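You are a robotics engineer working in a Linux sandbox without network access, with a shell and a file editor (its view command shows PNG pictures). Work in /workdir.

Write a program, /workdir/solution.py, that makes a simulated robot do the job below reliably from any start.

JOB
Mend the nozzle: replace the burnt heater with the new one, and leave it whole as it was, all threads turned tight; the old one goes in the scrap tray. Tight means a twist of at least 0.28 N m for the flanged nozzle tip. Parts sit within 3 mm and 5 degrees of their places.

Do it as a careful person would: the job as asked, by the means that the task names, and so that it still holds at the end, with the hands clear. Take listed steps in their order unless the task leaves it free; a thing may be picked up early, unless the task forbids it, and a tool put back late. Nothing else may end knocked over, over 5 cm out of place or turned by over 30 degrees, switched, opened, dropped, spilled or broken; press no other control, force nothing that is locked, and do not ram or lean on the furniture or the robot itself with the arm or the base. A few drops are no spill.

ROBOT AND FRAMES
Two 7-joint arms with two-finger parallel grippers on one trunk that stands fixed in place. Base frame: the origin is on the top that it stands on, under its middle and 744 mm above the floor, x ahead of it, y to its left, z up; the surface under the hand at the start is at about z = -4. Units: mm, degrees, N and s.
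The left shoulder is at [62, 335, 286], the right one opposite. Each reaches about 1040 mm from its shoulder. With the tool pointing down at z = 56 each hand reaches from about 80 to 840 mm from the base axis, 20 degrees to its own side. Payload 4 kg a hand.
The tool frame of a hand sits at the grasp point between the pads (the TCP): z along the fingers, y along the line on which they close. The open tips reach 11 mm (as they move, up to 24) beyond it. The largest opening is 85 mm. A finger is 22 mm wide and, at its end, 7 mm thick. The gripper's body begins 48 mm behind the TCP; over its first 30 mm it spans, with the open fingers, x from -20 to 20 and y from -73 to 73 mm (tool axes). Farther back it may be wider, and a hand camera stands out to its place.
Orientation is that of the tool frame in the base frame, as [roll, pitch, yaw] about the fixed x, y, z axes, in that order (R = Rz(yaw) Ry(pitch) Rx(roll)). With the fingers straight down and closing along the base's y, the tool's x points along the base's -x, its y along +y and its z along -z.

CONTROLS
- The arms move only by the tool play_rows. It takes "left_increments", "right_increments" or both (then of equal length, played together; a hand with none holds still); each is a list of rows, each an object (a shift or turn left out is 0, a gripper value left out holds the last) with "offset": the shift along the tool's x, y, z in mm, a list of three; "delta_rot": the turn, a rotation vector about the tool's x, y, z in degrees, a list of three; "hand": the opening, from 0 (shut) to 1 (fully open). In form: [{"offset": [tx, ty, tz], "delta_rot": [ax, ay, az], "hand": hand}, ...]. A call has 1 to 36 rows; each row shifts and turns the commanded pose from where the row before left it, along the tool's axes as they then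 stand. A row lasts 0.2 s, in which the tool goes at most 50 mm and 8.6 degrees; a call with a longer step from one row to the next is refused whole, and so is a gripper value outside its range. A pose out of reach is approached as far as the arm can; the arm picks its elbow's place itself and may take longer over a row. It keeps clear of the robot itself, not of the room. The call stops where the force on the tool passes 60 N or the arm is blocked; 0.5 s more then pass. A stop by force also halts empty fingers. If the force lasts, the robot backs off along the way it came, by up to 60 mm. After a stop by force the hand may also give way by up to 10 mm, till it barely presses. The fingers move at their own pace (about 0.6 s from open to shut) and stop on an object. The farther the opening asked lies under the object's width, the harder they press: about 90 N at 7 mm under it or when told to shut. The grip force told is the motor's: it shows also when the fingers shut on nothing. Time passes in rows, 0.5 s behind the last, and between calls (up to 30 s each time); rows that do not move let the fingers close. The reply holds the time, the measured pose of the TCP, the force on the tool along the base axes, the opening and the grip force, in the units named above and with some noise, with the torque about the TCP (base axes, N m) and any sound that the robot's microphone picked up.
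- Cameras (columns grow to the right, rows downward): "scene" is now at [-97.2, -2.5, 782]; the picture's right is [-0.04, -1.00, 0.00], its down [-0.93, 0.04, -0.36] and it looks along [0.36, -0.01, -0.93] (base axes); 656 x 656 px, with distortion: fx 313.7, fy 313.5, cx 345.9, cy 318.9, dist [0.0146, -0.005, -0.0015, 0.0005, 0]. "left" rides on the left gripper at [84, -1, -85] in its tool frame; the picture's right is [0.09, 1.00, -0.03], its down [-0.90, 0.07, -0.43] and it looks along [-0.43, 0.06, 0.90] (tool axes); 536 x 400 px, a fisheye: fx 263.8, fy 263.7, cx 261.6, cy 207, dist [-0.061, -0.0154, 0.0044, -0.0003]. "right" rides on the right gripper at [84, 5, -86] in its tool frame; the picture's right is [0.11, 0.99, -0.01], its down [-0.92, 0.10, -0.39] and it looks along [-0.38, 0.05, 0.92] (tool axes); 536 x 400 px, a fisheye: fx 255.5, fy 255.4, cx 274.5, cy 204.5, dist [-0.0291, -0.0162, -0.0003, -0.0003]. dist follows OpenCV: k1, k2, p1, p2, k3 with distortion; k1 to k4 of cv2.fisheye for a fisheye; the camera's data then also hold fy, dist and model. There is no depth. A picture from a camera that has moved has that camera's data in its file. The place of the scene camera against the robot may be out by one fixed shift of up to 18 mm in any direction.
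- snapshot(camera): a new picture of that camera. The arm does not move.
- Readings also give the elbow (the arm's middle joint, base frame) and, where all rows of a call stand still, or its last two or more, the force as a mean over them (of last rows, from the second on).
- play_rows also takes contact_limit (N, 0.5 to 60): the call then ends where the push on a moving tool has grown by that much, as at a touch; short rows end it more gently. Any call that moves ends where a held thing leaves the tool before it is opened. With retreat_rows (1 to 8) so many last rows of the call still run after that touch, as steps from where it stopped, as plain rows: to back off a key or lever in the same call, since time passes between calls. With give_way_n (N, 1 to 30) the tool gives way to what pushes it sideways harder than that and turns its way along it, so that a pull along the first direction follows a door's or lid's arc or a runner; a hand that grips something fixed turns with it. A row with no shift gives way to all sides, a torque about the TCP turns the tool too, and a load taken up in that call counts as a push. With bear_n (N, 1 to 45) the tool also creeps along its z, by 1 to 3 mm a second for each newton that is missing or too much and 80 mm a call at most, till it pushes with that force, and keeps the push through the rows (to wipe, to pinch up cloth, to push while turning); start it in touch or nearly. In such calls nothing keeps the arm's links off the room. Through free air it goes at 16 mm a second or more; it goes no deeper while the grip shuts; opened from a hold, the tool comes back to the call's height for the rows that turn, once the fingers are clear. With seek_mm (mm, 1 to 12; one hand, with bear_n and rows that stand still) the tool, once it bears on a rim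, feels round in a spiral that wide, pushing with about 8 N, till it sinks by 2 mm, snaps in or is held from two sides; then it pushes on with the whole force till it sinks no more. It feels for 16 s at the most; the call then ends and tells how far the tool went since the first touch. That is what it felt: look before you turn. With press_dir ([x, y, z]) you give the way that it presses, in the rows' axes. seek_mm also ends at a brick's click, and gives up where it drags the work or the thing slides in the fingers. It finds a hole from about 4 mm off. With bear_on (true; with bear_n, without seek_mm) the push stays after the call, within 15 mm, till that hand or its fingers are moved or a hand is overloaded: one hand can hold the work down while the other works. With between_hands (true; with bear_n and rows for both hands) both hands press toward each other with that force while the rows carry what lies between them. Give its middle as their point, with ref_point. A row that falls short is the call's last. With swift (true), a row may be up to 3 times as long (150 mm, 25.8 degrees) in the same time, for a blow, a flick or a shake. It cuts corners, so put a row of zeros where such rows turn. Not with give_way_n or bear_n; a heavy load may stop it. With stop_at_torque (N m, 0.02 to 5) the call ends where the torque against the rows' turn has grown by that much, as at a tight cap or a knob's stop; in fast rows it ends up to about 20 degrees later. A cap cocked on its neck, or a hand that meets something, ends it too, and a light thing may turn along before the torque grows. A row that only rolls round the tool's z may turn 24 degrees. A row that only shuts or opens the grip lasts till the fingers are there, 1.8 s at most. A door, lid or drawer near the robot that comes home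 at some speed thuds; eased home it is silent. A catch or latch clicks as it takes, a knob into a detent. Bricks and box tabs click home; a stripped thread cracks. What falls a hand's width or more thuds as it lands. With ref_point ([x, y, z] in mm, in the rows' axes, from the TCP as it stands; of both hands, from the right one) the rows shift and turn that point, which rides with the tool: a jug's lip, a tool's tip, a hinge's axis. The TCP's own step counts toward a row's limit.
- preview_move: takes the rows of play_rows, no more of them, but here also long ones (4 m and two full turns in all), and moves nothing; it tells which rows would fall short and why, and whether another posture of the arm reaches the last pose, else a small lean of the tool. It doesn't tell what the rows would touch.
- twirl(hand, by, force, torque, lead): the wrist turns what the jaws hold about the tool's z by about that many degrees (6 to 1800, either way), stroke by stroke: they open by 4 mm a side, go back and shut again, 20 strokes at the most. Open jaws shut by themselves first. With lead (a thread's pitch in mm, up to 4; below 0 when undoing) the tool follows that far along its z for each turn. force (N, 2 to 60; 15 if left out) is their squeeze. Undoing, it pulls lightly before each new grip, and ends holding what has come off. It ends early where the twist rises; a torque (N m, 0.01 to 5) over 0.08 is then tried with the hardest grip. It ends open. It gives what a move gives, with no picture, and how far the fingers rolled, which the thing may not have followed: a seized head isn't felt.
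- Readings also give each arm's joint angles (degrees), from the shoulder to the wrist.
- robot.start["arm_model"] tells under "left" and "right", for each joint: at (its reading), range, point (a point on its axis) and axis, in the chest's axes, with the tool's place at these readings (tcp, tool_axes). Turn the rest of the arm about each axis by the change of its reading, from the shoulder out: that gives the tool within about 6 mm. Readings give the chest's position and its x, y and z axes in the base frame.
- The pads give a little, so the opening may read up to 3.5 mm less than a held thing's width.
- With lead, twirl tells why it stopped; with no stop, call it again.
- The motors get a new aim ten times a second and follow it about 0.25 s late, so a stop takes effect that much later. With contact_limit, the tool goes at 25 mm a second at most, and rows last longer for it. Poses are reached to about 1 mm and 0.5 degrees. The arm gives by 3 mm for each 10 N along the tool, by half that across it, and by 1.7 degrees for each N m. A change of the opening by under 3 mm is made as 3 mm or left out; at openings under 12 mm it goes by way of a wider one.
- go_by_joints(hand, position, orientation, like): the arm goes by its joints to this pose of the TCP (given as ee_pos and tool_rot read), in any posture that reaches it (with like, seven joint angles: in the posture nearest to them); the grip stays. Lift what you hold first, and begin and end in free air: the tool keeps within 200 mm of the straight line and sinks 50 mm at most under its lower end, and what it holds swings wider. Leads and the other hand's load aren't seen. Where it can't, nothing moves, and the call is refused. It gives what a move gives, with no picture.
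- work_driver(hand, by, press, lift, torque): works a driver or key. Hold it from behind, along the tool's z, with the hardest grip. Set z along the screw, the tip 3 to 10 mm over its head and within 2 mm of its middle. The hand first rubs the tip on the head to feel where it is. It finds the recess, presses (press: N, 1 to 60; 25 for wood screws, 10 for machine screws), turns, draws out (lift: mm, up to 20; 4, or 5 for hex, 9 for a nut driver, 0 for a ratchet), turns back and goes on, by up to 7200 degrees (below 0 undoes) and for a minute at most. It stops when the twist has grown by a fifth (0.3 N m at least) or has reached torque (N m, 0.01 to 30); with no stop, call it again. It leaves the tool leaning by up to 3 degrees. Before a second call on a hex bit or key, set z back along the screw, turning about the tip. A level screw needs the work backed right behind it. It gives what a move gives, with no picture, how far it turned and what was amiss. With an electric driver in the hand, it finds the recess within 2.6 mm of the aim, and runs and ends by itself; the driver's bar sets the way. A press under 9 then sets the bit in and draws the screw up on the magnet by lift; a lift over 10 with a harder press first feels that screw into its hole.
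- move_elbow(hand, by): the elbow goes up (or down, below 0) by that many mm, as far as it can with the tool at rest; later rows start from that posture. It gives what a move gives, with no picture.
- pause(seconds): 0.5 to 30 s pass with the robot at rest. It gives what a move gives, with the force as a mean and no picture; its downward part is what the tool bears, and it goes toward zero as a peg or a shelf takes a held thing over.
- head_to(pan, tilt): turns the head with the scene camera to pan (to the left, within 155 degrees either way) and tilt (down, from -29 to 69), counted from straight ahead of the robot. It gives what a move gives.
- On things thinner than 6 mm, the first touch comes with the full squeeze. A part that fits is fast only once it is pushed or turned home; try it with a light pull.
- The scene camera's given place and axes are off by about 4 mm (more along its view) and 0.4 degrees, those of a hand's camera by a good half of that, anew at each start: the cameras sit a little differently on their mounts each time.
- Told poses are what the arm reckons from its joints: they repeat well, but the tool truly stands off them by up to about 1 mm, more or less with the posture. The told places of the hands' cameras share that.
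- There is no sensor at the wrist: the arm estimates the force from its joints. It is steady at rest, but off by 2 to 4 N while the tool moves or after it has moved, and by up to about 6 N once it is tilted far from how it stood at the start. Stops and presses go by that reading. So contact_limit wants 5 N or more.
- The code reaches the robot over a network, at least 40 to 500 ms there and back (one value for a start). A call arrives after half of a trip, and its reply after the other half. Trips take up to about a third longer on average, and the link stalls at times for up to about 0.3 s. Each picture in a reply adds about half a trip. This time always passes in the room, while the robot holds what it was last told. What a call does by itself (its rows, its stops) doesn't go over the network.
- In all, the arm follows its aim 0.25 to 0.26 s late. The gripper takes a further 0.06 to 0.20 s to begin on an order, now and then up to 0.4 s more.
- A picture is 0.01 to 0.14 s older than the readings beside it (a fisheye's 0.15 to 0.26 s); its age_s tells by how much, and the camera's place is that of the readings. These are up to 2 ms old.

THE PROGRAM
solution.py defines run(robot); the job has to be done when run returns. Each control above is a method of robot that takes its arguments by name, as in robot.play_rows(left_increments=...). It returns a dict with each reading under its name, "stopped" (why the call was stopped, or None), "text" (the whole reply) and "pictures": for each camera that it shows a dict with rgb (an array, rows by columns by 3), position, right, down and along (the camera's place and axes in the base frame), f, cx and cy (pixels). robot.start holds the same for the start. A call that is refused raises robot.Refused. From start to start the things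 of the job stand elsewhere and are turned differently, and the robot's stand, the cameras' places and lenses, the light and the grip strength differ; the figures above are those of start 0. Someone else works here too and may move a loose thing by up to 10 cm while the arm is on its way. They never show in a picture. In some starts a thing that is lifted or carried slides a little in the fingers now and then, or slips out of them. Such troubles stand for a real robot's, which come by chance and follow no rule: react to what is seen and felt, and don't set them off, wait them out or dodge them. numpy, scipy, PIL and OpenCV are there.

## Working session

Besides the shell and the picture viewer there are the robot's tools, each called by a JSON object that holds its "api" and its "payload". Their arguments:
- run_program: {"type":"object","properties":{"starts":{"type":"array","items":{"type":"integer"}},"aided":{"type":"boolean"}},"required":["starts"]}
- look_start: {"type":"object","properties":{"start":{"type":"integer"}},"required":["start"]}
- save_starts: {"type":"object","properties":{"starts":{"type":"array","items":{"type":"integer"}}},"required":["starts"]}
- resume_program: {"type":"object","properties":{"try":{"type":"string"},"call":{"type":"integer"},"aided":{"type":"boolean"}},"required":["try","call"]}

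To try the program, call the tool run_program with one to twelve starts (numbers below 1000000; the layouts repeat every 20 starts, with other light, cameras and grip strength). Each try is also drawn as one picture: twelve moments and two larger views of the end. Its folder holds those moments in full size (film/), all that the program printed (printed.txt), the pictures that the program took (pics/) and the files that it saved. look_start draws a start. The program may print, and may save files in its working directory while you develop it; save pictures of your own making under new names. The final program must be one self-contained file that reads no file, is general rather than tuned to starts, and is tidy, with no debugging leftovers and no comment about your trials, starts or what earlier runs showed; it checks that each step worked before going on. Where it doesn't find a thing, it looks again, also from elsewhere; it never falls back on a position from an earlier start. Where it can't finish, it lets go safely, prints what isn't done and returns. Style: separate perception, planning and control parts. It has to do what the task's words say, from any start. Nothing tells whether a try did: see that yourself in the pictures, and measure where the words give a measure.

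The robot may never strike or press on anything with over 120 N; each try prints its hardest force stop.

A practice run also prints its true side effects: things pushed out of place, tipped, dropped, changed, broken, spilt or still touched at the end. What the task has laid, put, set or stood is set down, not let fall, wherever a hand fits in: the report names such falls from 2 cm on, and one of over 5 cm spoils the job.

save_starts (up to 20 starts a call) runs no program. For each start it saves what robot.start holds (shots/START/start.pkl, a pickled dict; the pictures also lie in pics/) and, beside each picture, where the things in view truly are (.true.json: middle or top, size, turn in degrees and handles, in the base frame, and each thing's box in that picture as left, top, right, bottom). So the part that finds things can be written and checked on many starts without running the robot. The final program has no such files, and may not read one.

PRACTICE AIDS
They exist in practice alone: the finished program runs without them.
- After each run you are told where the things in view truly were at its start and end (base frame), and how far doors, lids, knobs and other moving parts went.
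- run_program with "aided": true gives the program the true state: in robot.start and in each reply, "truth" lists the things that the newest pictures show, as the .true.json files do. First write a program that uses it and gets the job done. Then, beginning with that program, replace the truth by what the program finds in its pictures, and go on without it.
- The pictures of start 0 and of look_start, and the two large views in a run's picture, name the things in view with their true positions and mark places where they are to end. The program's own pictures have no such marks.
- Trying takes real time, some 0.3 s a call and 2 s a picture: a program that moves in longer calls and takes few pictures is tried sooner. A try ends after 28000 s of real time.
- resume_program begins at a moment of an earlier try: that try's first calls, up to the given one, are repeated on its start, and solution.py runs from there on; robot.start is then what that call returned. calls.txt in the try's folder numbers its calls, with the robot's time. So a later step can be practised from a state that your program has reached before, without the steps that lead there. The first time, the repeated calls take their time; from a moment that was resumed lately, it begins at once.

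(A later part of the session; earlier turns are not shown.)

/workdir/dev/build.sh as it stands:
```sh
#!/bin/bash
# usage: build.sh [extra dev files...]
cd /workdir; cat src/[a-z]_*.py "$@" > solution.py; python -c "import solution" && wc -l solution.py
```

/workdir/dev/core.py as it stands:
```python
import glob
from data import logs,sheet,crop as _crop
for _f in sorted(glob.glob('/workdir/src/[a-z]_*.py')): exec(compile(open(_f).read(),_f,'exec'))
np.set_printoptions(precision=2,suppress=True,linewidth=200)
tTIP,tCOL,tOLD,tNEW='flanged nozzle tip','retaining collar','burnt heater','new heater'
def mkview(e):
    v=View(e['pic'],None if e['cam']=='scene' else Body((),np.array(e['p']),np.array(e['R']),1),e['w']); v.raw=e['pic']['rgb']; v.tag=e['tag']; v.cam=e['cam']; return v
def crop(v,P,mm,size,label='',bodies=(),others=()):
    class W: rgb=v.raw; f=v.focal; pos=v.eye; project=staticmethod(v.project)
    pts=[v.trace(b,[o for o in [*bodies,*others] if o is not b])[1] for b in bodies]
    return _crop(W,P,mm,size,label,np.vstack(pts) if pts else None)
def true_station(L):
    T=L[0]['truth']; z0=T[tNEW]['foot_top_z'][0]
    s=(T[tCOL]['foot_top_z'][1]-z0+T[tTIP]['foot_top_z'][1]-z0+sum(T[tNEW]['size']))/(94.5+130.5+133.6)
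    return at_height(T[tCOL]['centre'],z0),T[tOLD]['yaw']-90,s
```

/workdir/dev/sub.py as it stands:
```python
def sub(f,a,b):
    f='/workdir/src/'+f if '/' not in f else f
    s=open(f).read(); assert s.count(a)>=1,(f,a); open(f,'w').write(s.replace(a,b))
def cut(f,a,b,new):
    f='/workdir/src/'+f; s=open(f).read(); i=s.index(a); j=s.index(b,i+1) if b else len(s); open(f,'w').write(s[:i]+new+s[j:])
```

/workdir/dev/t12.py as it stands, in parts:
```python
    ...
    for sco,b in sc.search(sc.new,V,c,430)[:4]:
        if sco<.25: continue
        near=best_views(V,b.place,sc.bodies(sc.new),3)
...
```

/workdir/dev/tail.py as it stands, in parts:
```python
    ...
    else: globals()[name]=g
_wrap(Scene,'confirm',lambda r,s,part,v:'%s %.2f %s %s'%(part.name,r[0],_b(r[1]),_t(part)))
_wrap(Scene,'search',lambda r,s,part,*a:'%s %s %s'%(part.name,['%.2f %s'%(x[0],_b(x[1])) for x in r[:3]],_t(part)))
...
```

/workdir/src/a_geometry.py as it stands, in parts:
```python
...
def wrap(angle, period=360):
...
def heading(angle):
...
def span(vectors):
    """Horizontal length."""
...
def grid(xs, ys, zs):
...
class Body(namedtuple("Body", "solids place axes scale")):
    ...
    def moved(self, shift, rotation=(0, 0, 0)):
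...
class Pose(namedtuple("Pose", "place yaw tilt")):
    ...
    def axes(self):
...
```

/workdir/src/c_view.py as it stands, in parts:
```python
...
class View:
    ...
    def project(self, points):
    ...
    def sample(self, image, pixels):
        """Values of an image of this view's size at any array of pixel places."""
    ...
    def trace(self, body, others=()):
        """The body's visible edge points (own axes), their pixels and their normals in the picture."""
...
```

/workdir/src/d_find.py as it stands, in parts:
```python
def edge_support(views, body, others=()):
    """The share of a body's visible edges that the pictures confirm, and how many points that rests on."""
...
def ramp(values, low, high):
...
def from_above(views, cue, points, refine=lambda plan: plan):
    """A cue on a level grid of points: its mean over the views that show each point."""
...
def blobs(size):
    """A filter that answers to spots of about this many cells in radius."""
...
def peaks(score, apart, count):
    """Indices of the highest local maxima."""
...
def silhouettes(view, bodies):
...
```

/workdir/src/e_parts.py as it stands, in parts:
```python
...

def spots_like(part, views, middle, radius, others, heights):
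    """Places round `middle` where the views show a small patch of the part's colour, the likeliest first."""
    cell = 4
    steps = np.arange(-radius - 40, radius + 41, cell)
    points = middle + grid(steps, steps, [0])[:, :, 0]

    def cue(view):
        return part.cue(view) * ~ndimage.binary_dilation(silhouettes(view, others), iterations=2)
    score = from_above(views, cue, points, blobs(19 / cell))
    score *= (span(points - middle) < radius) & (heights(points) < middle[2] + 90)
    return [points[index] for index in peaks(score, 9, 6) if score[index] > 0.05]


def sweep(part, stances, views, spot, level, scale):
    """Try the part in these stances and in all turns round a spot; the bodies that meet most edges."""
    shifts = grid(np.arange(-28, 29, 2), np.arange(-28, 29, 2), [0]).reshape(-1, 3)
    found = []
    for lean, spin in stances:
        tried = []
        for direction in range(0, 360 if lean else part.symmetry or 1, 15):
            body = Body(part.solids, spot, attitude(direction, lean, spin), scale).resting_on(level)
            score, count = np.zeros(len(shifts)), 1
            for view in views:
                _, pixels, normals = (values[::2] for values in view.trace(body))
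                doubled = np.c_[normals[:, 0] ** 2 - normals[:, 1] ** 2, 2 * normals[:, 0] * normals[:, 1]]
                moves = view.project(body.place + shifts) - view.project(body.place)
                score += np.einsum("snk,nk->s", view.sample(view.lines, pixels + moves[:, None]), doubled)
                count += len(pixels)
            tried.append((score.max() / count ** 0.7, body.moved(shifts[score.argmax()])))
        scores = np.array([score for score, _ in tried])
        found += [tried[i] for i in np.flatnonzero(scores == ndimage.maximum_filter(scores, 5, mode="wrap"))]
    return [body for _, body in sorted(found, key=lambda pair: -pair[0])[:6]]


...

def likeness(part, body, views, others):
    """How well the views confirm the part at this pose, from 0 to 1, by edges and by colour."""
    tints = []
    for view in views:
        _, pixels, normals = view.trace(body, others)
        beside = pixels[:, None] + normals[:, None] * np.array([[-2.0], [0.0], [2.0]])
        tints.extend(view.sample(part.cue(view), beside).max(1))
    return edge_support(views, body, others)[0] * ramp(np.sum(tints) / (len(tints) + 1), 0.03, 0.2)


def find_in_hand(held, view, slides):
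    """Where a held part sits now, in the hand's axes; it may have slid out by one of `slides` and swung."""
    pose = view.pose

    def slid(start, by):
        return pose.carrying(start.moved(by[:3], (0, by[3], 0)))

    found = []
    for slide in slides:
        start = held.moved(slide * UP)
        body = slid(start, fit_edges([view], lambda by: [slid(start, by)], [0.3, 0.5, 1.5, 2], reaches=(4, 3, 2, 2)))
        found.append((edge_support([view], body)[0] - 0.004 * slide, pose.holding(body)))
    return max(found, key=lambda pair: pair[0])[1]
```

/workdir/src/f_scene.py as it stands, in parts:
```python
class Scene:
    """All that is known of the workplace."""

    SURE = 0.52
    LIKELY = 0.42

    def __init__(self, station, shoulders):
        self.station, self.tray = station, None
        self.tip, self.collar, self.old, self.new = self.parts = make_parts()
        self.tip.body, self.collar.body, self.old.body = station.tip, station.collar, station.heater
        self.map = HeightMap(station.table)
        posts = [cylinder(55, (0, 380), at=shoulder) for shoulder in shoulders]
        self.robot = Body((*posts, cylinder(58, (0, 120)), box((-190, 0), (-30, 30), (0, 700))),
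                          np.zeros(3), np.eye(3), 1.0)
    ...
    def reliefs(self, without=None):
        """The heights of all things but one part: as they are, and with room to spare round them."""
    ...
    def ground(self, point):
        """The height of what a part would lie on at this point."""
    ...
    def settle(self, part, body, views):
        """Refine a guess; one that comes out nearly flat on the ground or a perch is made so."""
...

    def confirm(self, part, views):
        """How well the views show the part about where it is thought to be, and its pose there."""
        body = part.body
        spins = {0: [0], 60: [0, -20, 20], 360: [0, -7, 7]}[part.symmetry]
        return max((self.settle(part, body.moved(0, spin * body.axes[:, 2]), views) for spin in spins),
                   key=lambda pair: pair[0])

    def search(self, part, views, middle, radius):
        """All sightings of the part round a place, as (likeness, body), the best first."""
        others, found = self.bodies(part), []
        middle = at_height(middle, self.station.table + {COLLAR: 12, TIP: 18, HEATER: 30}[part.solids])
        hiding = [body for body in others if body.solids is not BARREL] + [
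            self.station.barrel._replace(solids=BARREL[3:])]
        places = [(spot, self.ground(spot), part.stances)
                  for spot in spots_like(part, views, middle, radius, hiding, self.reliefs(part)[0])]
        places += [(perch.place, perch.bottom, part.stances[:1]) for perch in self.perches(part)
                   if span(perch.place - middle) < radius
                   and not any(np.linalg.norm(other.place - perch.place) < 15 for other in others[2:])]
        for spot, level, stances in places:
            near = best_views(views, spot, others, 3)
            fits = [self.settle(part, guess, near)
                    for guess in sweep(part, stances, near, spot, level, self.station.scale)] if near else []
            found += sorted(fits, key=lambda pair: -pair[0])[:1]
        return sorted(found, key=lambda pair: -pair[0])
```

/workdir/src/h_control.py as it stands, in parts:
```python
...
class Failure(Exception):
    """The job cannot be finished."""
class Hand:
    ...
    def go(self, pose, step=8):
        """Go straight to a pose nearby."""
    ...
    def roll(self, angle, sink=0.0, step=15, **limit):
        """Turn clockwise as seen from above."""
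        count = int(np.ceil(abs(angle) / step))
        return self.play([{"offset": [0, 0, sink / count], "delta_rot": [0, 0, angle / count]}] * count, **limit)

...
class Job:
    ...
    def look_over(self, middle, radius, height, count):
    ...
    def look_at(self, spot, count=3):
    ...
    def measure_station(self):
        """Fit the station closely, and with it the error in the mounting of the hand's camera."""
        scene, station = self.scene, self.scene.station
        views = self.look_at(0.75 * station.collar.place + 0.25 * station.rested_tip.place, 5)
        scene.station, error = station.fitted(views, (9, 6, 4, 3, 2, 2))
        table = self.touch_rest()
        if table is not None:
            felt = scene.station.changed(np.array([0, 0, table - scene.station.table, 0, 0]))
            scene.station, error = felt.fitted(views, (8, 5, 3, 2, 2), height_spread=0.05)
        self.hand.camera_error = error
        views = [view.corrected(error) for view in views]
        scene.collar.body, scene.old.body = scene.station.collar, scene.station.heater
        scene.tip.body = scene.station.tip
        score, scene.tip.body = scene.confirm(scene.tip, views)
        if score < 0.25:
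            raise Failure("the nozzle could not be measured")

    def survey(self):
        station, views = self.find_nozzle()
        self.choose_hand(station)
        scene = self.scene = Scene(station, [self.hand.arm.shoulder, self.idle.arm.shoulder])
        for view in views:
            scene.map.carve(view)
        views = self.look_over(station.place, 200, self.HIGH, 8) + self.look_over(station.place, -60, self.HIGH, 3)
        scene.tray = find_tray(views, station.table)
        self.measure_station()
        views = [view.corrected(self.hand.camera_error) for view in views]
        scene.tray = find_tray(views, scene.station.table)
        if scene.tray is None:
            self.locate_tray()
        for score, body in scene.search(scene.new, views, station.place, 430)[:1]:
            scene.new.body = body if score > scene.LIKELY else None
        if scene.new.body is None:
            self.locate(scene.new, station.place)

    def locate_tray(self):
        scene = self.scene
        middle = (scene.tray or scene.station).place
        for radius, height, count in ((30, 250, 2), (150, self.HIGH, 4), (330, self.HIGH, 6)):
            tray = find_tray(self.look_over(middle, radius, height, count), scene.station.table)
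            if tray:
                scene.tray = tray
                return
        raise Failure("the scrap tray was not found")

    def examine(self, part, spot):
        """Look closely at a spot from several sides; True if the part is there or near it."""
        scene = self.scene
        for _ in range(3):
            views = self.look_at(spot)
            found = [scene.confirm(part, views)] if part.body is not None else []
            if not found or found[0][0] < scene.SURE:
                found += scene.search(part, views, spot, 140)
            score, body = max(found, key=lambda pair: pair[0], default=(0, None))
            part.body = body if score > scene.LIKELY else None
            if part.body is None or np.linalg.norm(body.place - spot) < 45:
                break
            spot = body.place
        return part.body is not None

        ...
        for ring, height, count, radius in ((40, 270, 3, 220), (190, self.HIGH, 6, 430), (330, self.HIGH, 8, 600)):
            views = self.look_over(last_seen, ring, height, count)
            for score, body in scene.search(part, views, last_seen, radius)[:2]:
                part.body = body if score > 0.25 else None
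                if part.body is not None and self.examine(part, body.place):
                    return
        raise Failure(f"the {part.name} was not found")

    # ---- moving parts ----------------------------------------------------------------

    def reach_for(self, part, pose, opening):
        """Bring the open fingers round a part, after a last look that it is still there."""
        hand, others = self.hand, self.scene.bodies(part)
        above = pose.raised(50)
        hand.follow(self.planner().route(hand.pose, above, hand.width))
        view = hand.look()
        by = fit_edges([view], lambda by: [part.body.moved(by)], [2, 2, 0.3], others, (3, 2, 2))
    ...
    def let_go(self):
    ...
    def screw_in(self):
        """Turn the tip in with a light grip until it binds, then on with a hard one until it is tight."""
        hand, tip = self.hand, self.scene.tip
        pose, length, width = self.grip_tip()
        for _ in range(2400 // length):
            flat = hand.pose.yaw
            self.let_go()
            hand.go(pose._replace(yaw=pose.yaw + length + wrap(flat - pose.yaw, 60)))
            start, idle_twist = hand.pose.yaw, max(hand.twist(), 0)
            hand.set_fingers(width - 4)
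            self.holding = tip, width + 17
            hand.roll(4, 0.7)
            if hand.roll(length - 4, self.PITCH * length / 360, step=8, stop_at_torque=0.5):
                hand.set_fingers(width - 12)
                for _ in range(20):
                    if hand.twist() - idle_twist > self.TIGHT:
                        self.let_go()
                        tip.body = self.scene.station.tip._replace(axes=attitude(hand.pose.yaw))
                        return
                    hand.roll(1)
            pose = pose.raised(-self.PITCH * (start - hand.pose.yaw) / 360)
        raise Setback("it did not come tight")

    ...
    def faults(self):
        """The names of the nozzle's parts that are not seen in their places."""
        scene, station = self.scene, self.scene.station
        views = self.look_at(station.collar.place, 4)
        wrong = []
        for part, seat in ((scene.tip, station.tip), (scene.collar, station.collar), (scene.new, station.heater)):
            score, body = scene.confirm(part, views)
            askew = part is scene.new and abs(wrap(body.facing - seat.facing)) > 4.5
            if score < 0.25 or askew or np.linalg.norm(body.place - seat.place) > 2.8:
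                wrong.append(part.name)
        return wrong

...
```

View /workdir/v/a.png

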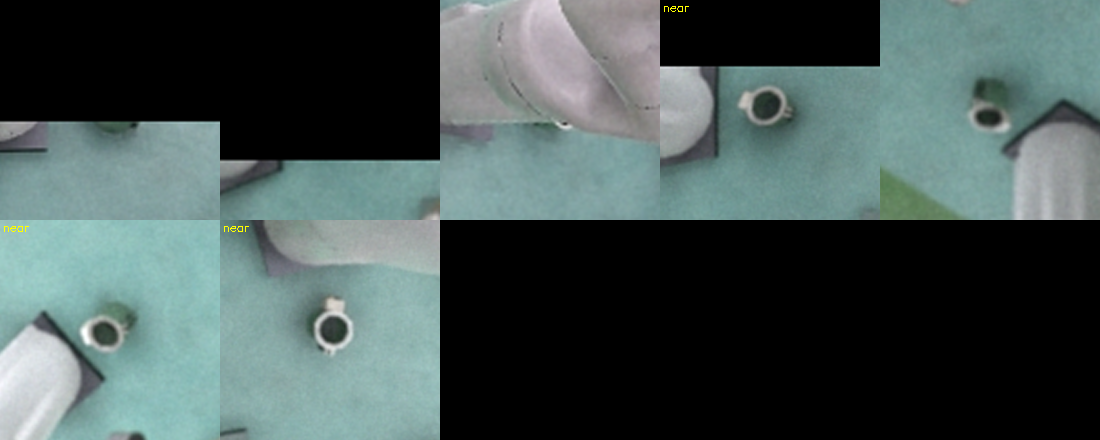

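```bash
cd /workdir/dev && python - <<'E'
from sub import *
cut('e_parts.py','def spots_like','def sweep','''def spots_like(part, views, middle, radius, others):
    """Places round `middle` where the views show a small patch of the part's colour, the likeliest first."""
    cell = 4
    steps = np.arange(-radius - 40, radius + 41, cell)
    points = middle + grid(steps, steps, [0])[:, :, 0]

    def cue(view):
        return part.cue(view) * ~ndimage.binary_dilation(silhouettes(view, others), iterations=2)

    def small_patches(plan):
        wide = ndimage.uniform_filter((plan > 0.25).astype(float), 60 // cell) > 0.7
        return blobs(19 / cell)(plan * ~ndimage.maximum_filter(wide, 72 // cell))
    score = from_above(views, cue, points, small_patches) * (span(points - middle) < radius)
    return [points[index] for index in peaks(score, 9, 8) if score[index] > 0.05]


''')
cut('e_parts.py','def likeness','def find_in_hand','''def likeness(part, body, views, others):
    """How well the views confirm the part at this pose, from 0 to 1.

    Its edges must be there, and its colour must show on it but not all round it.
    """
    on, around = [], []
    for view in views:
        tint = part.cue(view)
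        _, pixels, normals = view.trace(body, others)
        on.extend(view.sample(tint, pixels[:, None] + normals[:, None] * np.array([[-2.0], [0.0], [2.0]])).max(1))
        ring = view.project(body.place + 36 * heading(np.arange(0, 360, 6)) @ view.axes)
        around.extend(view.sample(tint * (1 - silhouettes(view, others)), ring))
    return (edge_support(views, body, others)[0] * ramp(np.sum(on) / (len(on) + 1), 0.03, 0.2)
            * ramp(np.mean(around), 0.6, 0.15))


''')
sub('f_scene.py','''        places = [(spot, self.ground(spot), part.stances)
                  for spot in spots_like(part, views, middle, radius, hiding, self.reliefs(part)[0])]''','''        places = [(spot, self.ground(spot), part.stances) for spot in spots_like(part, views, middle, radius, hiding)]''')
E
sed -i 's/if sco<.25/if sco<.15/' t12.py; time python t12.py '01[01]_*'
```

```text
014_11 TRUE  0.53 in 0.45 out 0.00 bare 0.00 [508.75 252.27  12.09] 0
014_11 false 0.29 in 0.05 out 0.03 bare 0.84 [ 552.38 -230.89   16.4 ] 80
014_11 false 0.27 in 0.27 out 0.19 bare 0.85 [262.15 145.69  12.17] 84
014_11 false 0.26 in 0.04 out 0.02 bare 0.65 [ 519.68 -249.15   12.45] 79
014_4 TRUE  0.56 in 0.28 out 0.00 bare 0.00 [ 271.1  -182.64   16.85] 8
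014_4 false 0.16 in 0.36 out 0.31 bare 0.00 [455.37 -99.89  16.1 ] 87
014_4 false 0.15 in 0.07 out 0.05 bare 0.00 [-20.66  25.27  16.01] 0
010_0 TRUE  0.54 in 0.33 out 0.01 bare 0.00 [   2.24 -135.37   15.22] 0
010_0 false 0.21 in 0.18 out 0.05 bare 0.00 [-17.35  29.07  14.51] 89
010_0 false 0.21 in 0.02 out 0.03 bare 0.00 [158.47 198.99  18.02] 90
010_0 false 0.18 in 0.01 out 0.01 bare 0.00 [231.21 203.39  18.01] 79
010_11 TRUE  0.47 in 0.38 out 0.00 bare 0.00 [508.63 251.76   9.83] 2
010_11 false 0.26 in 0.05 out 0.03 bare 0.87 [ 545.75 -108.24   10.81] 80
010_11 false 0.23 in 0.07 out 0.03 bare 0.80 [ 577.67 -171.64   15.66] 81
010_11 false 0.19 in 0.48 out 0.31 bare 0.00 [228.63 137.27  11.28] 84
010_14 TRUE  0.45 in 0.13 out 0.01 bare 0.00 [  68.51 -220.25    8.83] 6
010_14 false 0.24 in 0.40 out 0.16 bare 0.00 [ 454.92 -302.29    9.13] 88
010_14 false 0.22 in 0.31 out 0.28 bare 0.00 [ 460.43 -283.08    5.15] 89
010_14 false 0.18 in 0.18 out 0.12 bare 0.00 [18.05 28.51  9.45] 90
010_6 TRUE  0.60 in 0.25 out 0.00 bare 0.00 [ 176.81 -242.81   17.61] 0
010_6 false 0.32 in 0.47 out 0.18 bare 0.00 [ 319.85 -272.45   16.54] 88
010_6 false 0.20 in 0.21 out 0.16 bare 0.00 [ 55.95 303.54  17.1 ] 87
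010_6 false 0.19 in 0.23 out 0.21 bare 0.33 [ 69.8  402.13  17.47] 90
011_1 TRUE  0.44 in 0.47 out 0.02 bare 0.00 [386.2  251.13   9.53] 0
011_1 false 0.28 in 0.02 out 0.05 bare 0.00 [579.18 356.76   6.43] 85
011_1 false 0.23 in 0.05 out 0.02 bare 0.00 [535.5  324.97  10.52] 85
011_1 false 0.17 in 0.06 out 0.02 bare 0.22 [655.17 324.26   9.53] 88
011_10 TRUE  0.44 in 0.34 out 0.00 bare 0.00 [520.65  -7.02  14.58] 4
011_10 false 0.29 in 0.03 out 0.06 bare 0.00 [ 219.41 -243.66   15.84] 84
011_10 false 0.23 in 0.34 out 0.38 bare 0.00 [608.49 196.74  17.44] 0
011_10 false 0.23 in 0.17 out 0.19 bare 1.00 [695.72 175.12  16.6 ] 88
011_12 TRUE  0.57 in 0.31 out 0.00 bare 0.00 [131.05 -81.79  23.06] 1
011_12 false 0.23 in 0.38 out 0.20 bare 0.00 [ 32.27 299.8   18.7 ] 89
011_13 TRUE  0.50 in 0.23 out 0.01 bare 0.00 [  77.29 -137.29    6.95] 6
011_13 false 0.32 in 0.16 out 0.14 bare 0.00 [ 368.35 -547.23   12.55] 89
011_13 false 0.28 in 0.49 out 0.19 bare 0.00 [ 387.9  -364.26   12.9 ] 88
011_13 false 0.18 in 0.33 out 0.41 bare 0.00 [ 407.83 -295.13   11.48] 84
011_15 TRUE  0.49 in 0.32 out 0.02 bare 0.00 [ 215.57 -289.39   19.98] 2
011_15 false 0.25 in 0.14 out 0.18 bare 0.71 [350.45  60.41  16.65] 81
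011_15 false 0.24 in 0.14 out 0.21 bare 0.71 [360.96   3.43  16.79] 81
011_15 false 0.22 in 0.39 out 0.35 bare 0.00 [419.04 -79.07  13.89] 83
011_18 TRUE  0.40 in 0.31 out 0.01 bare 0.00 [ 352.99 -223.8    11.91] 6
011_18 false 0.36 in 0.17 out 0.06 bare 0.00 [ 501.93 -369.22    7.57] 89
011_18 false 0.35 in 0.17 out 0.05 bare 0.00 [ 501.1  -369.61    7.93] 86
011_18 false 0.19 in 0.04 out 0.03 bare 0.00 [174.78 191.64  15.69] 86
011_2 TRUE  0.38 in 0.30 out 0.04 bare 0.00 [ 148.22 -162.68   13.36] 0
011_2 false 0.21 in 0.03 out 0.03 bare 0.00 [122.08 174.53  16.22] 85
011_2 false 0.19 in 0.04 out 0.02 bare 1.00 [ 83.6  139.46  12.49] 89
011_3 TRUE  0.59 in 0.37 out 0.00 bare 0.00 [ 215.54 -218.25    7.16] 0
011_4 TRUE  0.48 in 0.28 out 0.00 bare 0.00 [ 268.77 -178.45   16.02] 0
011_4 false 0.25 in 0.45 out 0.20 bare 0.00 [ 442.6  -147.78   15.91] 89
011_4 false 0.18 in 0.26 out 0.32 bare 0.00 [ 455.81 -112.22   13.3 ] 86
011_4 false 0.17 in 0.02 out 0.03 bare 0.00 [18.13 22.87 15.52] 90
011_5 TRUE  0.40 in 0.39 out 0.11 bare 0.00 [585.55  74.51  12.27] 7
011_5 false 0.26 in 0.61 out 0.19 bare 0.00 [971.72 -75.51  17.38] 88
011_5 false 0.18 in 0.37 out 0.30 bare 0.00 [ 263.93 -118.07   14.58] 86
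011_5 false 0.17 in 0.32 out 0.35 bare 0.00 [ 304.46 -131.51   19.12] 85
011_7 TRUE  0.39 in 0.28 out 0.01 bare 0.00 [  81.38 -161.16   16.25] 0
011_7 false 0.25 in 0.05 out 0.04 bare 0.00 [218.46 199.82  11.26] 87
011_7 false 0.22 in 0.14 out 0.19 bare 0.00 [ 97.21 295.56  16.19] 85
011_7 false 0.22 in 0.48 out 0.29 bare 0.00 [ 369.36 -202.69   16.55] 89
011_8 TRUE  0.43 in 0.11 out 0.03 bare 0.00 [  73.93 -180.2    13.15] 2
011_8 false 0.26 in 0.31 out 0.19 bare 0.00 [ 30.88 301.7   14.26] 89
011_8 false 0.23 in 0.17 out 0.14 bare 0.00 [  82.22 -323.03   14.46] 89
011_8 false 0.19 in 0.22 out 0.18 bare 0.00 [ -62.57 -294.87   16.76] 84
real	3m23.743s
user	3m39.687s
sys	0m2.802s
```

```bash
cd /workdir/dev && python - <<'E'
from sub import *
cut('h_control.py','        for score, body in scene.search(scene.new, views','    def locate_tray','''        if not self.follow_up(scene.new, scene.search(scene.new, views, station.place, 430)):
            self.locate(scene.new, station.place)

''')
cut('h_control.py','    def examine','    # ---- moving parts','''    def examine(self, part, guess):
        """Look closely at a guess from several sides; True if the part is there or near it."""
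        for _ in range(3):
            spot = guess.place
            guess = part.body = self.scene.identify(part, guess, self.look_at(spot))
            if guess is None or np.linalg.norm(guess.place - spot) < 45:
                break
        return part.body is not None

    def follow_up(self, part, sightings):
        return any(self.examine(part, body) for score, body in sightings[:2] if score > Scene.POSSIBLE)

    def locate(self, part, last_seen):
        """Find a part: first where it is thought to be, then in ever wider rings."""
        if part.body is not None and self.examine(part, part.body):
            return
        for ring, height, count, radius in ((40, 270, 3, 220), (190, self.HIGH, 6, 430), (330, self.HIGH, 8, 600)):
            views = self.look_over(last_seen, ring, height, count)
            if self.follow_up(part, self.scene.search(part, views, last_seen, radius)):
                return
        raise Failure(f"the {part.name} was not found")

''')
cut('f_scene.py','    def confirm','    def search','''    def confirm(self, part, guess, views):
        """How well the views show the part at about the guessed pose, and its pose there."""
        spins = {0: [0], 60: [0, -20, 20], 360: [0, -7, 7]}[part.symmetry]
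        return max((self.settle(part, guess.moved(0, spin * guess.axes[:, 2]), views) for spin in spins),
                   key=lambda pair: pair[0])

    def identify(self, part, guess, views):
        """The part's pose from close views of a guess, or None. Where it was last seen, less proof will do."""
        score, body = self.confirm(part, guess, views)
        if score > self.SURE:
            return body
        found = [(score + 0.08 * (guess is part.body), body), *self.search(part, views, guess.place, 140)]
        score, body = max(found, key=lambda pair: pair[0])
        return body if score > self.LIKELY else None

''')
sub('f_scene.py','''    SURE = 0.52
    LIKELY = 0.42
''','''    SURE, LIKELY, POSSIBLE = 0.52, 0.42, 0.25
''')
sub('h_control.py','scene.confirm(scene.tip, views)\n        if score < 0.25','scene.confirm(scene.tip, scene.station.tip, views)\n        if score < Scene.POSSIBLE')
sub('h_control.py','''        scene.tip.body = scene.station.tip
''','')
sub('h_control.py','scene.confirm(part, views)','scene.confirm(part, part.body, views)')
sub('h_control.py','if score < 0.25 or','if score < Scene.POSSIBLE or')
sub('h_control.py','''            flat = hand.pose.yaw
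            self.let_go()
            hand.go(pose._replace(yaw=pose.yaw + length + wrap(flat - pose.yaw, 60)))
''','''            begin = pose._replace(yaw=pose.yaw + length + wrap(hand.pose.yaw - pose.yaw, 60))
            self.let_go()
            hand.roll(wrap(hand.pose.yaw - begin.yaw), step=20)
            hand.go(begin)
''')
sub('h_control.py','count = int(np.ceil(abs(angle) / step))','count = int(np.ceil(max(abs(angle) / step, 1)))')
sub('/workdir/dev/tail.py','lambda r,s,part,v:','lambda r,s,part,*v:')
E
cd .. && dev/build.sh dev/tail.py
```

```text
1703 solution.py
```

{"api": "run_program", "payload": {"starts": [0,1,5,6,8,9,10,19,2,3,7,12], "aided": true}}

```text
start 0: the program ran to its end; ended at 995 s after 581 calls; force stops 0; side effects: none; picture: runs/015_start0/film.png
truly, at the start (base frame, mm): new heater middle [2.0, -138.0, 16.0], turned -20.0 degrees; retaining collar middle [210.0, -49.0, 85.0], turned -85.0 degrees; flanged nozzle tip middle [210.0, -49.0, 104.0], turned 79.0 degrees; burnt heater middle [208.0, -49.0, 59.0], turned -85.0 degrees; scrap tray top [199.0, 145.0, 0.0], turned -87.0 degrees; leaflet middle [518.0, -66.0, 137.0], turned -74.0 degrees
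truly, at the end (base frame, mm): new heater middle [208.0, -50.0, 59.0], turned -85.0 degrees; retaining collar middle [210.0, -49.0, 85.0], turned -82.0 degrees; flanged nozzle tip middle [210.0, -49.0, 103.0], turned -32.0 degrees; burnt heater middle [199.0, 144.0, 20.0], turned -25.0 degrees; scrap tray top [199.0, 145.0, 0.0], turned -87.0 degrees; scrap tray middle [199.0, 145.0, 11.0], turned -87.0 degrees; leaflet middle [518.0, -66.0, 137.0], turned -74.0 degrees

start 1: the program ran to its end; ended at 873 s after 599 calls; force stops 0; side effects: none; picture: runs/015_start1/film.png
truly, at the start (base frame, mm): new heater middle [385.0, 252.0, 10.0], turned -53.0 degrees; retaining collar middle [434.0, 177.0, 77.0], turned -165.0 degrees; flanged nozzle tip middle [434.0, 177.0, 95.0], turned 50.0 degrees; burnt heater middle [433.0, 179.0, 52.0], turned -165.0 degrees; scrap tray top [563.0, 293.0, -4.0], turned -141.0 degrees; leaflet middle [406.0, -115.0, 123.0], turned -147.0 degrees; scrap tray middle [563.0, 293.0, 8.0], turned -141.0 degrees
truly, at the end (base frame, mm): new heater middle [433.0, 179.0, 52.0], turned -166.0 degrees; retaining collar middle [434.0, 176.0, 77.0], turned -167.0 degrees; flanged nozzle tip middle [434.0, 177.0, 94.0], turned -60.0 degrees; burnt heater middle [563.0, 294.0, 15.0], turned -166.0 degrees; scrap tray top [563.0, 293.0, -4.0], turned -141.0 degrees; scrap tray middle [563.0, 293.0, 8.0], turned -141.0 degrees

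start 5: the program ran to its end; ended at 961 s after 578 calls; force stops 0; side effects: none; picture: runs/015_start5/film.png
truly, at the start (base frame, mm): new heater middle [582.0, 79.0, 18.0], turned -117.0 degrees; retaining collar middle [528.0, 1.0, 84.0], turned 171.0 degrees; flanged nozzle tip middle [528.0, 1.0, 101.0], turned 171.0 degrees; burnt heater middle [528.0, 3.0, 59.0], turned 171.0 degrees; scrap tray top [729.0, 43.0, 3.0], turned 162.0 degrees; clogged filter cartridge middle [439.0, 161.0, 64.0], turned -9.0 degrees; leaflet middle [447.0, -214.0, 135.0], turned 172.0 degrees; scrap tray middle [729.0, 43.0, 14.0], turned 162.0 degrees
truly, at the end (base frame, mm): new heater middle [528.0, 4.0, 59.0], turned 171.0 degrees; retaining collar middle [528.0, 1.0, 84.0], turned 174.0 degrees; flanged nozzle tip middle [528.0, 1.0, 101.0], turned -95.0 degrees; burnt heater middle [732.0, 43.0, 22.0], turned 112.0 degrees; scrap tray top [729.0, 43.0, 3.0], turned 162.0 degrees; scrap tray middle [729.0, 43.0, 14.0], turned 162.0 degrees; clogged filter cartridge middle [439.0, 161.0, 64.0], turned -9.0 degrees

start 6: the program ran to its end; ended at 1784 s after 1042 calls; force stops 0; side effects: none; picture: runs/015_start6/film.png
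truly, at the start (base frame, mm): new heater middle [179.0, -239.0, 18.0], turned 178.0 degrees; retaining collar middle [246.0, -2.0, 85.0], turned -100.0 degrees; flanged nozzle tip middle [246.0, -2.0, 103.0], turned 7.0 degrees; burnt heater middle [244.0, -2.0, 60.0], turned -100.0 degrees; scrap tray top [217.0, 259.0, 3.0], turned -127.0 degrees; leaflet middle [454.0, -108.0, 133.0], turned -108.0 degrees; masterbatch jar middle [504.0, 270.0, 72.0], turned 73.0 degrees; scrap tray middle [217.0, 259.0, 15.0], turned -127.0 degrees
truly, at the end (base frame, mm): new heater middle [243.0, -2.0, 60.0], turned -104.0 degrees; retaining collar middle [246.0, -3.0, 85.0], turned -107.0 degrees; flanged nozzle tip middle [246.0, -2.0, 103.0], turned -165.0 degrees; burnt heater middle [217.0, 258.0, 22.0], turned 40.0 degrees; scrap tray top [217.0, 259.0, 3.0], turned -127.0 degrees; scrap tray middle [217.0, 259.0, 15.0], turned -127.0 degrees; masterbatch jar middle [504.0, 270.0, 72.0], turned 73.0 degrees

start 8: the program ran to its end; ended at 1033 s after 587 calls; force stops 0; side effects: none; picture: runs/015_start8/film.png
truly, at the start (base frame, mm): new heater middle [74.0, -182.0, 16.0], turned -29.0 degrees; retaining collar middle [234.0, -33.0, 85.0], turned -80.0 degrees; flanged nozzle tip middle [234.0, -33.0, 104.0], turned 164.0 degrees; burnt heater middle [231.0, -33.0, 59.0], turned -80.0 degrees; scrap tray top [221.0, 235.0, 1.0], turned -93.0 degrees; leaflet middle [487.0, 72.0, 132.0], turned -77.0 degrees; scrap tray middle [221.0, 235.0, 12.0], turned -93.0 degrees
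truly, at the end (base frame, mm): new heater middle [231.0, -33.0, 59.0], turned -80.0 degrees; retaining collar middle [234.0, -33.0, 85.0], turned -79.0 degrees; flanged nozzle tip middle [234.0, -33.0, 102.0], turned -170.0 degrees; burnt heater middle [231.0, 209.0, 20.0], turned 40.0 degrees; scrap tray top [221.0, 235.0, 1.0], turned -93.0 degrees; scrap tray middle [221.0, 235.0, 12.0], turned -93.0 degrees; leaflet middle [487.0, 72.0, 132.0], turned -77.0 degrees

start 9: the program ran to its end; ended at 805 s after 566 calls; force stops 0; side effects: none; picture: runs/015_start9/film.png
truly, at the start (base frame, mm): new heater middle [305.0, -355.0, 11.0], turned 1.0 degrees; retaining collar middle [247.0, -55.0, 83.0], turned -90.0 degrees; flanged nozzle tip middle [247.0, -55.0, 103.0], turned 145.0 degrees; burnt heater middle [244.0, -55.0, 57.0], turned -90.0 degrees; scrap tray top [239.0, 101.0, -6.0], turned -86.0 degrees; leaflet middle [509.0, -168.0, 122.0], turned -77.0 degrees; scrap tray middle [239.0, 101.0, 5.0], turned -86.0 degrees
truly, at the end (base frame, mm): new heater middle [244.0, -54.0, 57.0], turned -91.0 degrees; retaining collar middle [247.0, -55.0, 83.0], turned -90.0 degrees; flanged nozzle tip middle [247.0, -55.0, 102.0], turned 85.0 degrees; burnt heater middle [236.0, 100.0, 15.0], turned -91.0 degrees; scrap tray top [239.0, 101.0, -6.0], turned -86.0 degrees; scrap tray middle [239.0, 101.0, 5.0], turned -86.0 degrees; leaflet middle [509.0, -168.0, 122.0], turned -77.0 degrees

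start 10: the program ran to its end; ended at 924 s after 562 calls; force stops 0; side effects: none; picture: runs/015_start10/film.png
truly, at the start (base frame, mm): new heater middle [520.0, -6.0, 18.0], turned -76.0 degrees; retaining collar middle [452.0, -107.0, 87.0], turned -4.0 degrees; flanged nozzle tip middle [452.0, -107.0, 105.0], turned -4.0 degrees; burnt heater middle [451.0, -110.0, 61.0], turned -4.0 degrees; scrap tray top [275.0, -213.0, 1.0], turned -12.0 degrees; water bottle middle [387.0, 10.0, 98.0], turned -3.0 degrees; leaflet middle [469.0, 224.0, 124.0], turned 8.0 degrees; scrap tray middle [275.0, -213.0, 12.0], turned -12.0 degrees
truly, at the end (base frame, mm): new heater middle [451.0, -110.0, 61.0], turned -5.0 degrees; retaining collar middle [451.0, -107.0, 87.0], turned -7.0 degrees; flanged nozzle tip middle [452.0, -107.0, 105.0], turned -4.0 degrees; burnt heater middle [274.0, -216.0, 21.0], turned -4.0 degrees; scrap tray top [275.0, -213.0, 2.0], turned -12.0 degrees; scrap tray middle [275.0, -213.0, 12.0], turned -12.0 degrees; water bottle middle [387.0, 10.0, 98.0], turned -3.0 degrees

start 19: the program ran to its end; ended at 825 s after 570 calls; force stops 0; side effects: none; picture: runs/015_start19/film.png
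truly, at the start (base frame, mm): new heater middle [361.0, 282.0, 17.0], turned -81.0 degrees; retaining collar middle [400.0, 154.0, 89.0], turned -166.0 degrees; flanged nozzle tip middle [400.0, 154.0, 108.0], turned -166.0 degrees; burnt heater middle [400.0, 157.0, 62.0], turned -166.0 degrees; scrap tray top [583.0, 272.0, 0.0], turned -176.0 degrees; leaflet middle [580.0, -100.0, 130.0], turned -173.0 degrees; scrap tray middle [583.0, 272.0, 10.0], turned -176.0 degrees
truly, at the end (base frame, mm): new heater middle [400.0, 157.0, 62.0], turned -165.0 degrees; retaining collar middle [400.0, 154.0, 89.0], turned -166.0 degrees; flanged nozzle tip middle [400.0, 154.0, 108.0], turned 140.0 degrees; burnt heater middle [582.0, 272.0, 20.0], turned -166.0 degrees; scrap tray top [583.0, 272.0, 0.0], turned -176.0 degrees; scrap tray middle [583.0, 272.0, 10.0], turned -176.0 degrees

start 2: the program ran to its end; ended at 2326 s after 1411 calls; force stops 0; side effects: none; picture: runs/015_start2/film.png
truly, at the start (base frame, mm): new heater middle [152.0, -161.0, 14.0], turned -5.0 degrees; retaining collar middle [186.0, -19.0, 83.0], turned -80.0 degrees; flanged nozzle tip middle [186.0, -19.0, 101.0], turned 82.0 degrees; burnt heater middle [183.0, -20.0, 57.0], turned -80.0 degrees; scrap tray top [176.0, 140.0, -2.0], turned -79.0 degrees; leaflet middle [452.0, -41.0, 125.0], turned -83.0 degrees; water bottle middle [250.0, -252.0, 95.0], turned -44.0 degrees; mould cleaner spray middle [324.0, -440.0, 129.0], turned 48.0 degrees; oil can middle [628.0, -430.0, 87.0], turned -2.0 degrees; scrap tray middle [176.0, 140.0, 8.0], turned -79.0 degrees
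truly, at the end (base frame, mm): new heater middle [183.0, -20.0, 57.0], turned -83.0 degrees; retaining collar middle [185.0, -19.0, 83.0], turned -28.0 degrees; flanged nozzle tip middle [186.0, -19.0, 101.0], turned -80.0 degrees; burnt heater middle [174.0, 141.0, 17.0], turned -99.0 degrees; scrap tray top [176.0, 140.0, -2.0], turned -79.0 degrees; water bottle middle [250.0, -252.0, 95.0], turned -44.0 degrees; scrap tray middle [176.0, 140.0, 8.0], turned -79.0 degrees; leaflet middle [452.0, -41.0, 125.0], turned -83.0 degrees; mould cleaner spray middle [324.0, -440.0, 129.0], turned 48.0 degrees

start 3: the program ran to its end; ended at 4 s after 3 calls; force stops 0; side effects: none; picture: runs/015_start3/film.png
truly, at the start (base frame, mm): new heater middle [216.0, -213.0, 14.0], turned 168.0 degrees; retaining collar middle [233.0, -94.0, 85.0], turned -82.0 degrees; flanged nozzle tip middle [233.0, -94.0, 103.0], turned -82.0 degrees; burnt heater middle [230.0, -94.0, 58.0], turned -82.0 degrees; scrap tray top [189.0, 70.0, -3.0], turned -78.0 degrees; steel flask middle [442.0, -479.0, 114.0], turned -153.0 degrees; leaflet middle [513.0, -38.0, 134.0], turned -97.0 degrees; masterbatch jar middle [290.0, -357.0, 66.0], turned 137.0 degrees
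truly, at the end (base frame, mm): new heater middle [216.0, -213.0, 14.0], turned 168.0 degrees; retaining collar middle [233.0, -94.0, 85.0], turned -82.0 degrees; flanged nozzle tip middle [233.0, -94.0, 103.0], turned -82.0 degrees; burnt heater middle [230.0, -94.0, 58.0], turned -82.0 degrees; scrap tray top [189.0, 70.0, -3.0], turned -78.0 degrees; leaflet middle [513.0, -38.0, 134.0], turned -97.0 degrees; steel flask middle [442.0, -479.0, 114.0], turned -153.0 degrees; masterbatch jar middle [290.0, -357.0, 66.0], turned 137.0 degrees

start 7: the program ran to its end; ended at 3036 s after 2141 calls; force stops 0; side effects: none; picture: runs/015_start7/film.png
truly, at the start (base frame, mm): new heater middle [81.0, -154.0, 17.0], turned -129.0 degrees; retaining collar middle [241.0, 26.0, 86.0], turned -96.0 degrees; flanged nozzle tip middle [241.0, 26.0, 104.0], turned -96.0 degrees; burnt heater middle [238.0, 26.0, 60.0], turned -96.0 degrees; scrap tray top [256.0, 197.0, 1.0], turned -94.0 degrees; leaflet middle [480.0, -47.0, 121.0], turned -104.0 degrees; scrap tray middle [256.0, 197.0, 12.0], turned -94.0 degrees; water bottle middle [558.0, -378.0, 98.0], turned -78.0 degrees
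truly, at the end (base frame, mm): new heater middle [239.0, 26.0, 60.0], turned -102.0 degrees; retaining collar middle [241.0, 25.0, 86.0], turned -104.0 degrees; flanged nozzle tip middle [241.0, 26.0, 104.0], turned -69.0 degrees; burnt heater middle [256.0, 194.0, 21.0], turned -15.0 degrees; scrap tray top [256.0, 197.0, 1.0], turned -94.0 degrees; scrap tray middle [256.0, 197.0, 12.0], turned -94.0 degrees; mould cleaner spray middle [233.0, 492.0, 132.0], turned 85.0 degrees; leaflet middle [480.0, -47.0, 121.0], turned -104.0 degrees

start 12: the program ran to its end; ended at 921 s after 594 calls; force stops 0; side effects: none; picture: runs/015_start12/film.png
truly, at the start (base frame, mm): new heater middle [127.0, -79.0, 20.0], turned -108.0 degrees; retaining collar middle [225.0, -42.0, 93.0], turned -90.0 degrees; flanged nozzle tip middle [225.0, -42.0, 112.0], turned -90.0 degrees; burnt heater middle [222.0, -42.0, 66.0], turned -90.0 degrees; scrap tray top [214.0, 171.0, 4.0], turned -93.0 degrees; leaflet middle [514.0, -85.0, 142.0], turned -81.0 degrees; mould cleaner spray middle [561.0, -476.0, 135.0], turned -104.0 degrees; scrap tray middle [214.0, 171.0, 16.0], turned -93.0 degrees
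truly, at the end (base frame, mm): new heater middle [222.0, -42.0, 66.0], turned -89.0 degrees; retaining collar middle [225.0, -42.0, 93.0], turned -90.0 degrees; flanged nozzle tip middle [225.0, -42.0, 112.0], turned -30.0 degrees; burnt heater middle [213.0, 168.0, 25.0], turned 5.0 degrees; scrap tray top [214.0, 171.0, 4.0], turned -93.0 degrees; scrap tray middle [214.0, 171.0, 16.0], turned -93.0 degrees; leaflet middle [514.0, -85.0, 142.0], turned -81.0 degrees
```

```bash
cd /workdir && cat > dev/sum.sh <<'E'
#!/bin/bash
for d in /workdir/runs/$1_*; do echo "== $(basename $d)"; grep -n "^The \|^Stopped\|^Out of\|^Setting\|CRASH\|REFUSED\|^REAL\|^INJECT" $d/printed.txt | cut -c1-170; echo "   previews short: $(grep -c PREVIEW $d/printed.txt)"; done
E
chmod +x dev/sum.sh; dev/sum.sh 015; grep -v '^$' runs/015_start3/printed.txt | cut -c1-400
```

```text
== 015_start0
239:The new heater: it is no longer where it was; trying again.
460:The nozzle is mended.
462:REAL 800 CPU 56
   previews short: 2
== 015_start1
235:The new heater: it is no longer where it was; trying again.
478:The nozzle is mended.
480:REAL 740 CPU 58
   previews short: 0
== 015_start10
449:The nozzle is mended.
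451:REAL 741 CPU 42
   previews short: 0
== 015_start12
171:The retaining collar: it slipped out of the fingers; trying again.
471:The nozzle is mended.
473:REAL 741 CPU 47
   previews short: 0
== 015_start19
457:The nozzle is mended.
459:REAL 700 CPU 41
   previews short: 0
== 015_start2
282:The retaining collar: it slipped out of the fingers; trying again.
312:The retaining collar: it slipped out of the fingers; trying again.
542:The nozzle tip: it did not come tight; trying again.
701:The nozzle tip: it did not come tight; trying again.
941:The nozzle tip: it did not come tight; trying again.
1263:The nozzle tip: it did not come tight; trying again.
1276:Stopped: the tip could not be turned tight. Not done: turn the tip tight; check the finished work.
1278:REAL 2345 CPU 105
   previews short: 0
== 015_start3
3:Stopped: the arm fell short of its goal. Not done: find the nozzle, the tray and the new heater; take off the tip and the collar; put the burnt heater in the scrap tray
5:REAL 2 CPU 0
   previews short: 0
== 015_start5
465:The nozzle is mended.
467:REAL 769 CPU 41
   previews short: 0
== 015_start6
542:The nozzle tip: it did not come tight; trying again.
781:The nozzle tip: it did not come tight; trying again.
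917:The nozzle is mended.
919:REAL 1632 CPU 45
   previews short: 0
== 015_start7
254:The new heater: it is no longer where it was; trying again.
601:The nozzle tip: it did not come tight; trying again.
881:The nozzle tip: it did not come tight; trying again.
1003:Out of place: new heater; fitting the parts again.
1152:The nozzle tip: the fingers did not close on it as planned; trying again.
1286:The nozzle tip: the fingers did not close on it as planned; trying again.
1792:The nozzle tip: it did not come tight; trying again.
1939:Stopped: out of place: new heater. Not done: check the finished work.
1941:REAL 2752 CPU 88
   previews short: 0
== 015_start8
238:The new heater: it is no longer where it was; trying again.
465:The nozzle is mended.
467:REAL 835 CPU 50
   previews short: 0
== 015_start9
453:The nozzle is mended.
455:REAL 671 CPU 40
   previews short: 0
  #1 1.4 4 [ 485.7 -418.6  439.8] [-180.     0.1  180. ] F [1.1 0.5 0.4] Tz -0.1 w 85.3 q [  28   27   74   63  -27  107 -144] el 659
  #2 2.8 4 [541.4 -33.1 391.4] [-179.8    0.2  180. ] F [1.1 0.  1.8] Tz 0.08 w 85.3 q [ 36  50  -5  12   4 117 142] el 555 left hand out of reach, approached as far as the arm can: row 3 (row 3: joint 6 at its end (1 is at the shoulder); short by 17.0 m
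Stopped: the arm fell short of its goal. Not done: find the nozzle, the tray and the new heater; take off the tip and the collar; put the burnt heater in the scrap tray; fit the new heater, the collar and the tip; turn the tip tight; check the finished work.
  #3 3.5 1 contact [541.2 -33.  391.6] [-179.8    0.2  180. ] F [1.2 0.  1.6] Tz 0.08 w 85.3 q [ 36  50  -5  12   4 117 142] el 555
REAL 2 CPU 0
```

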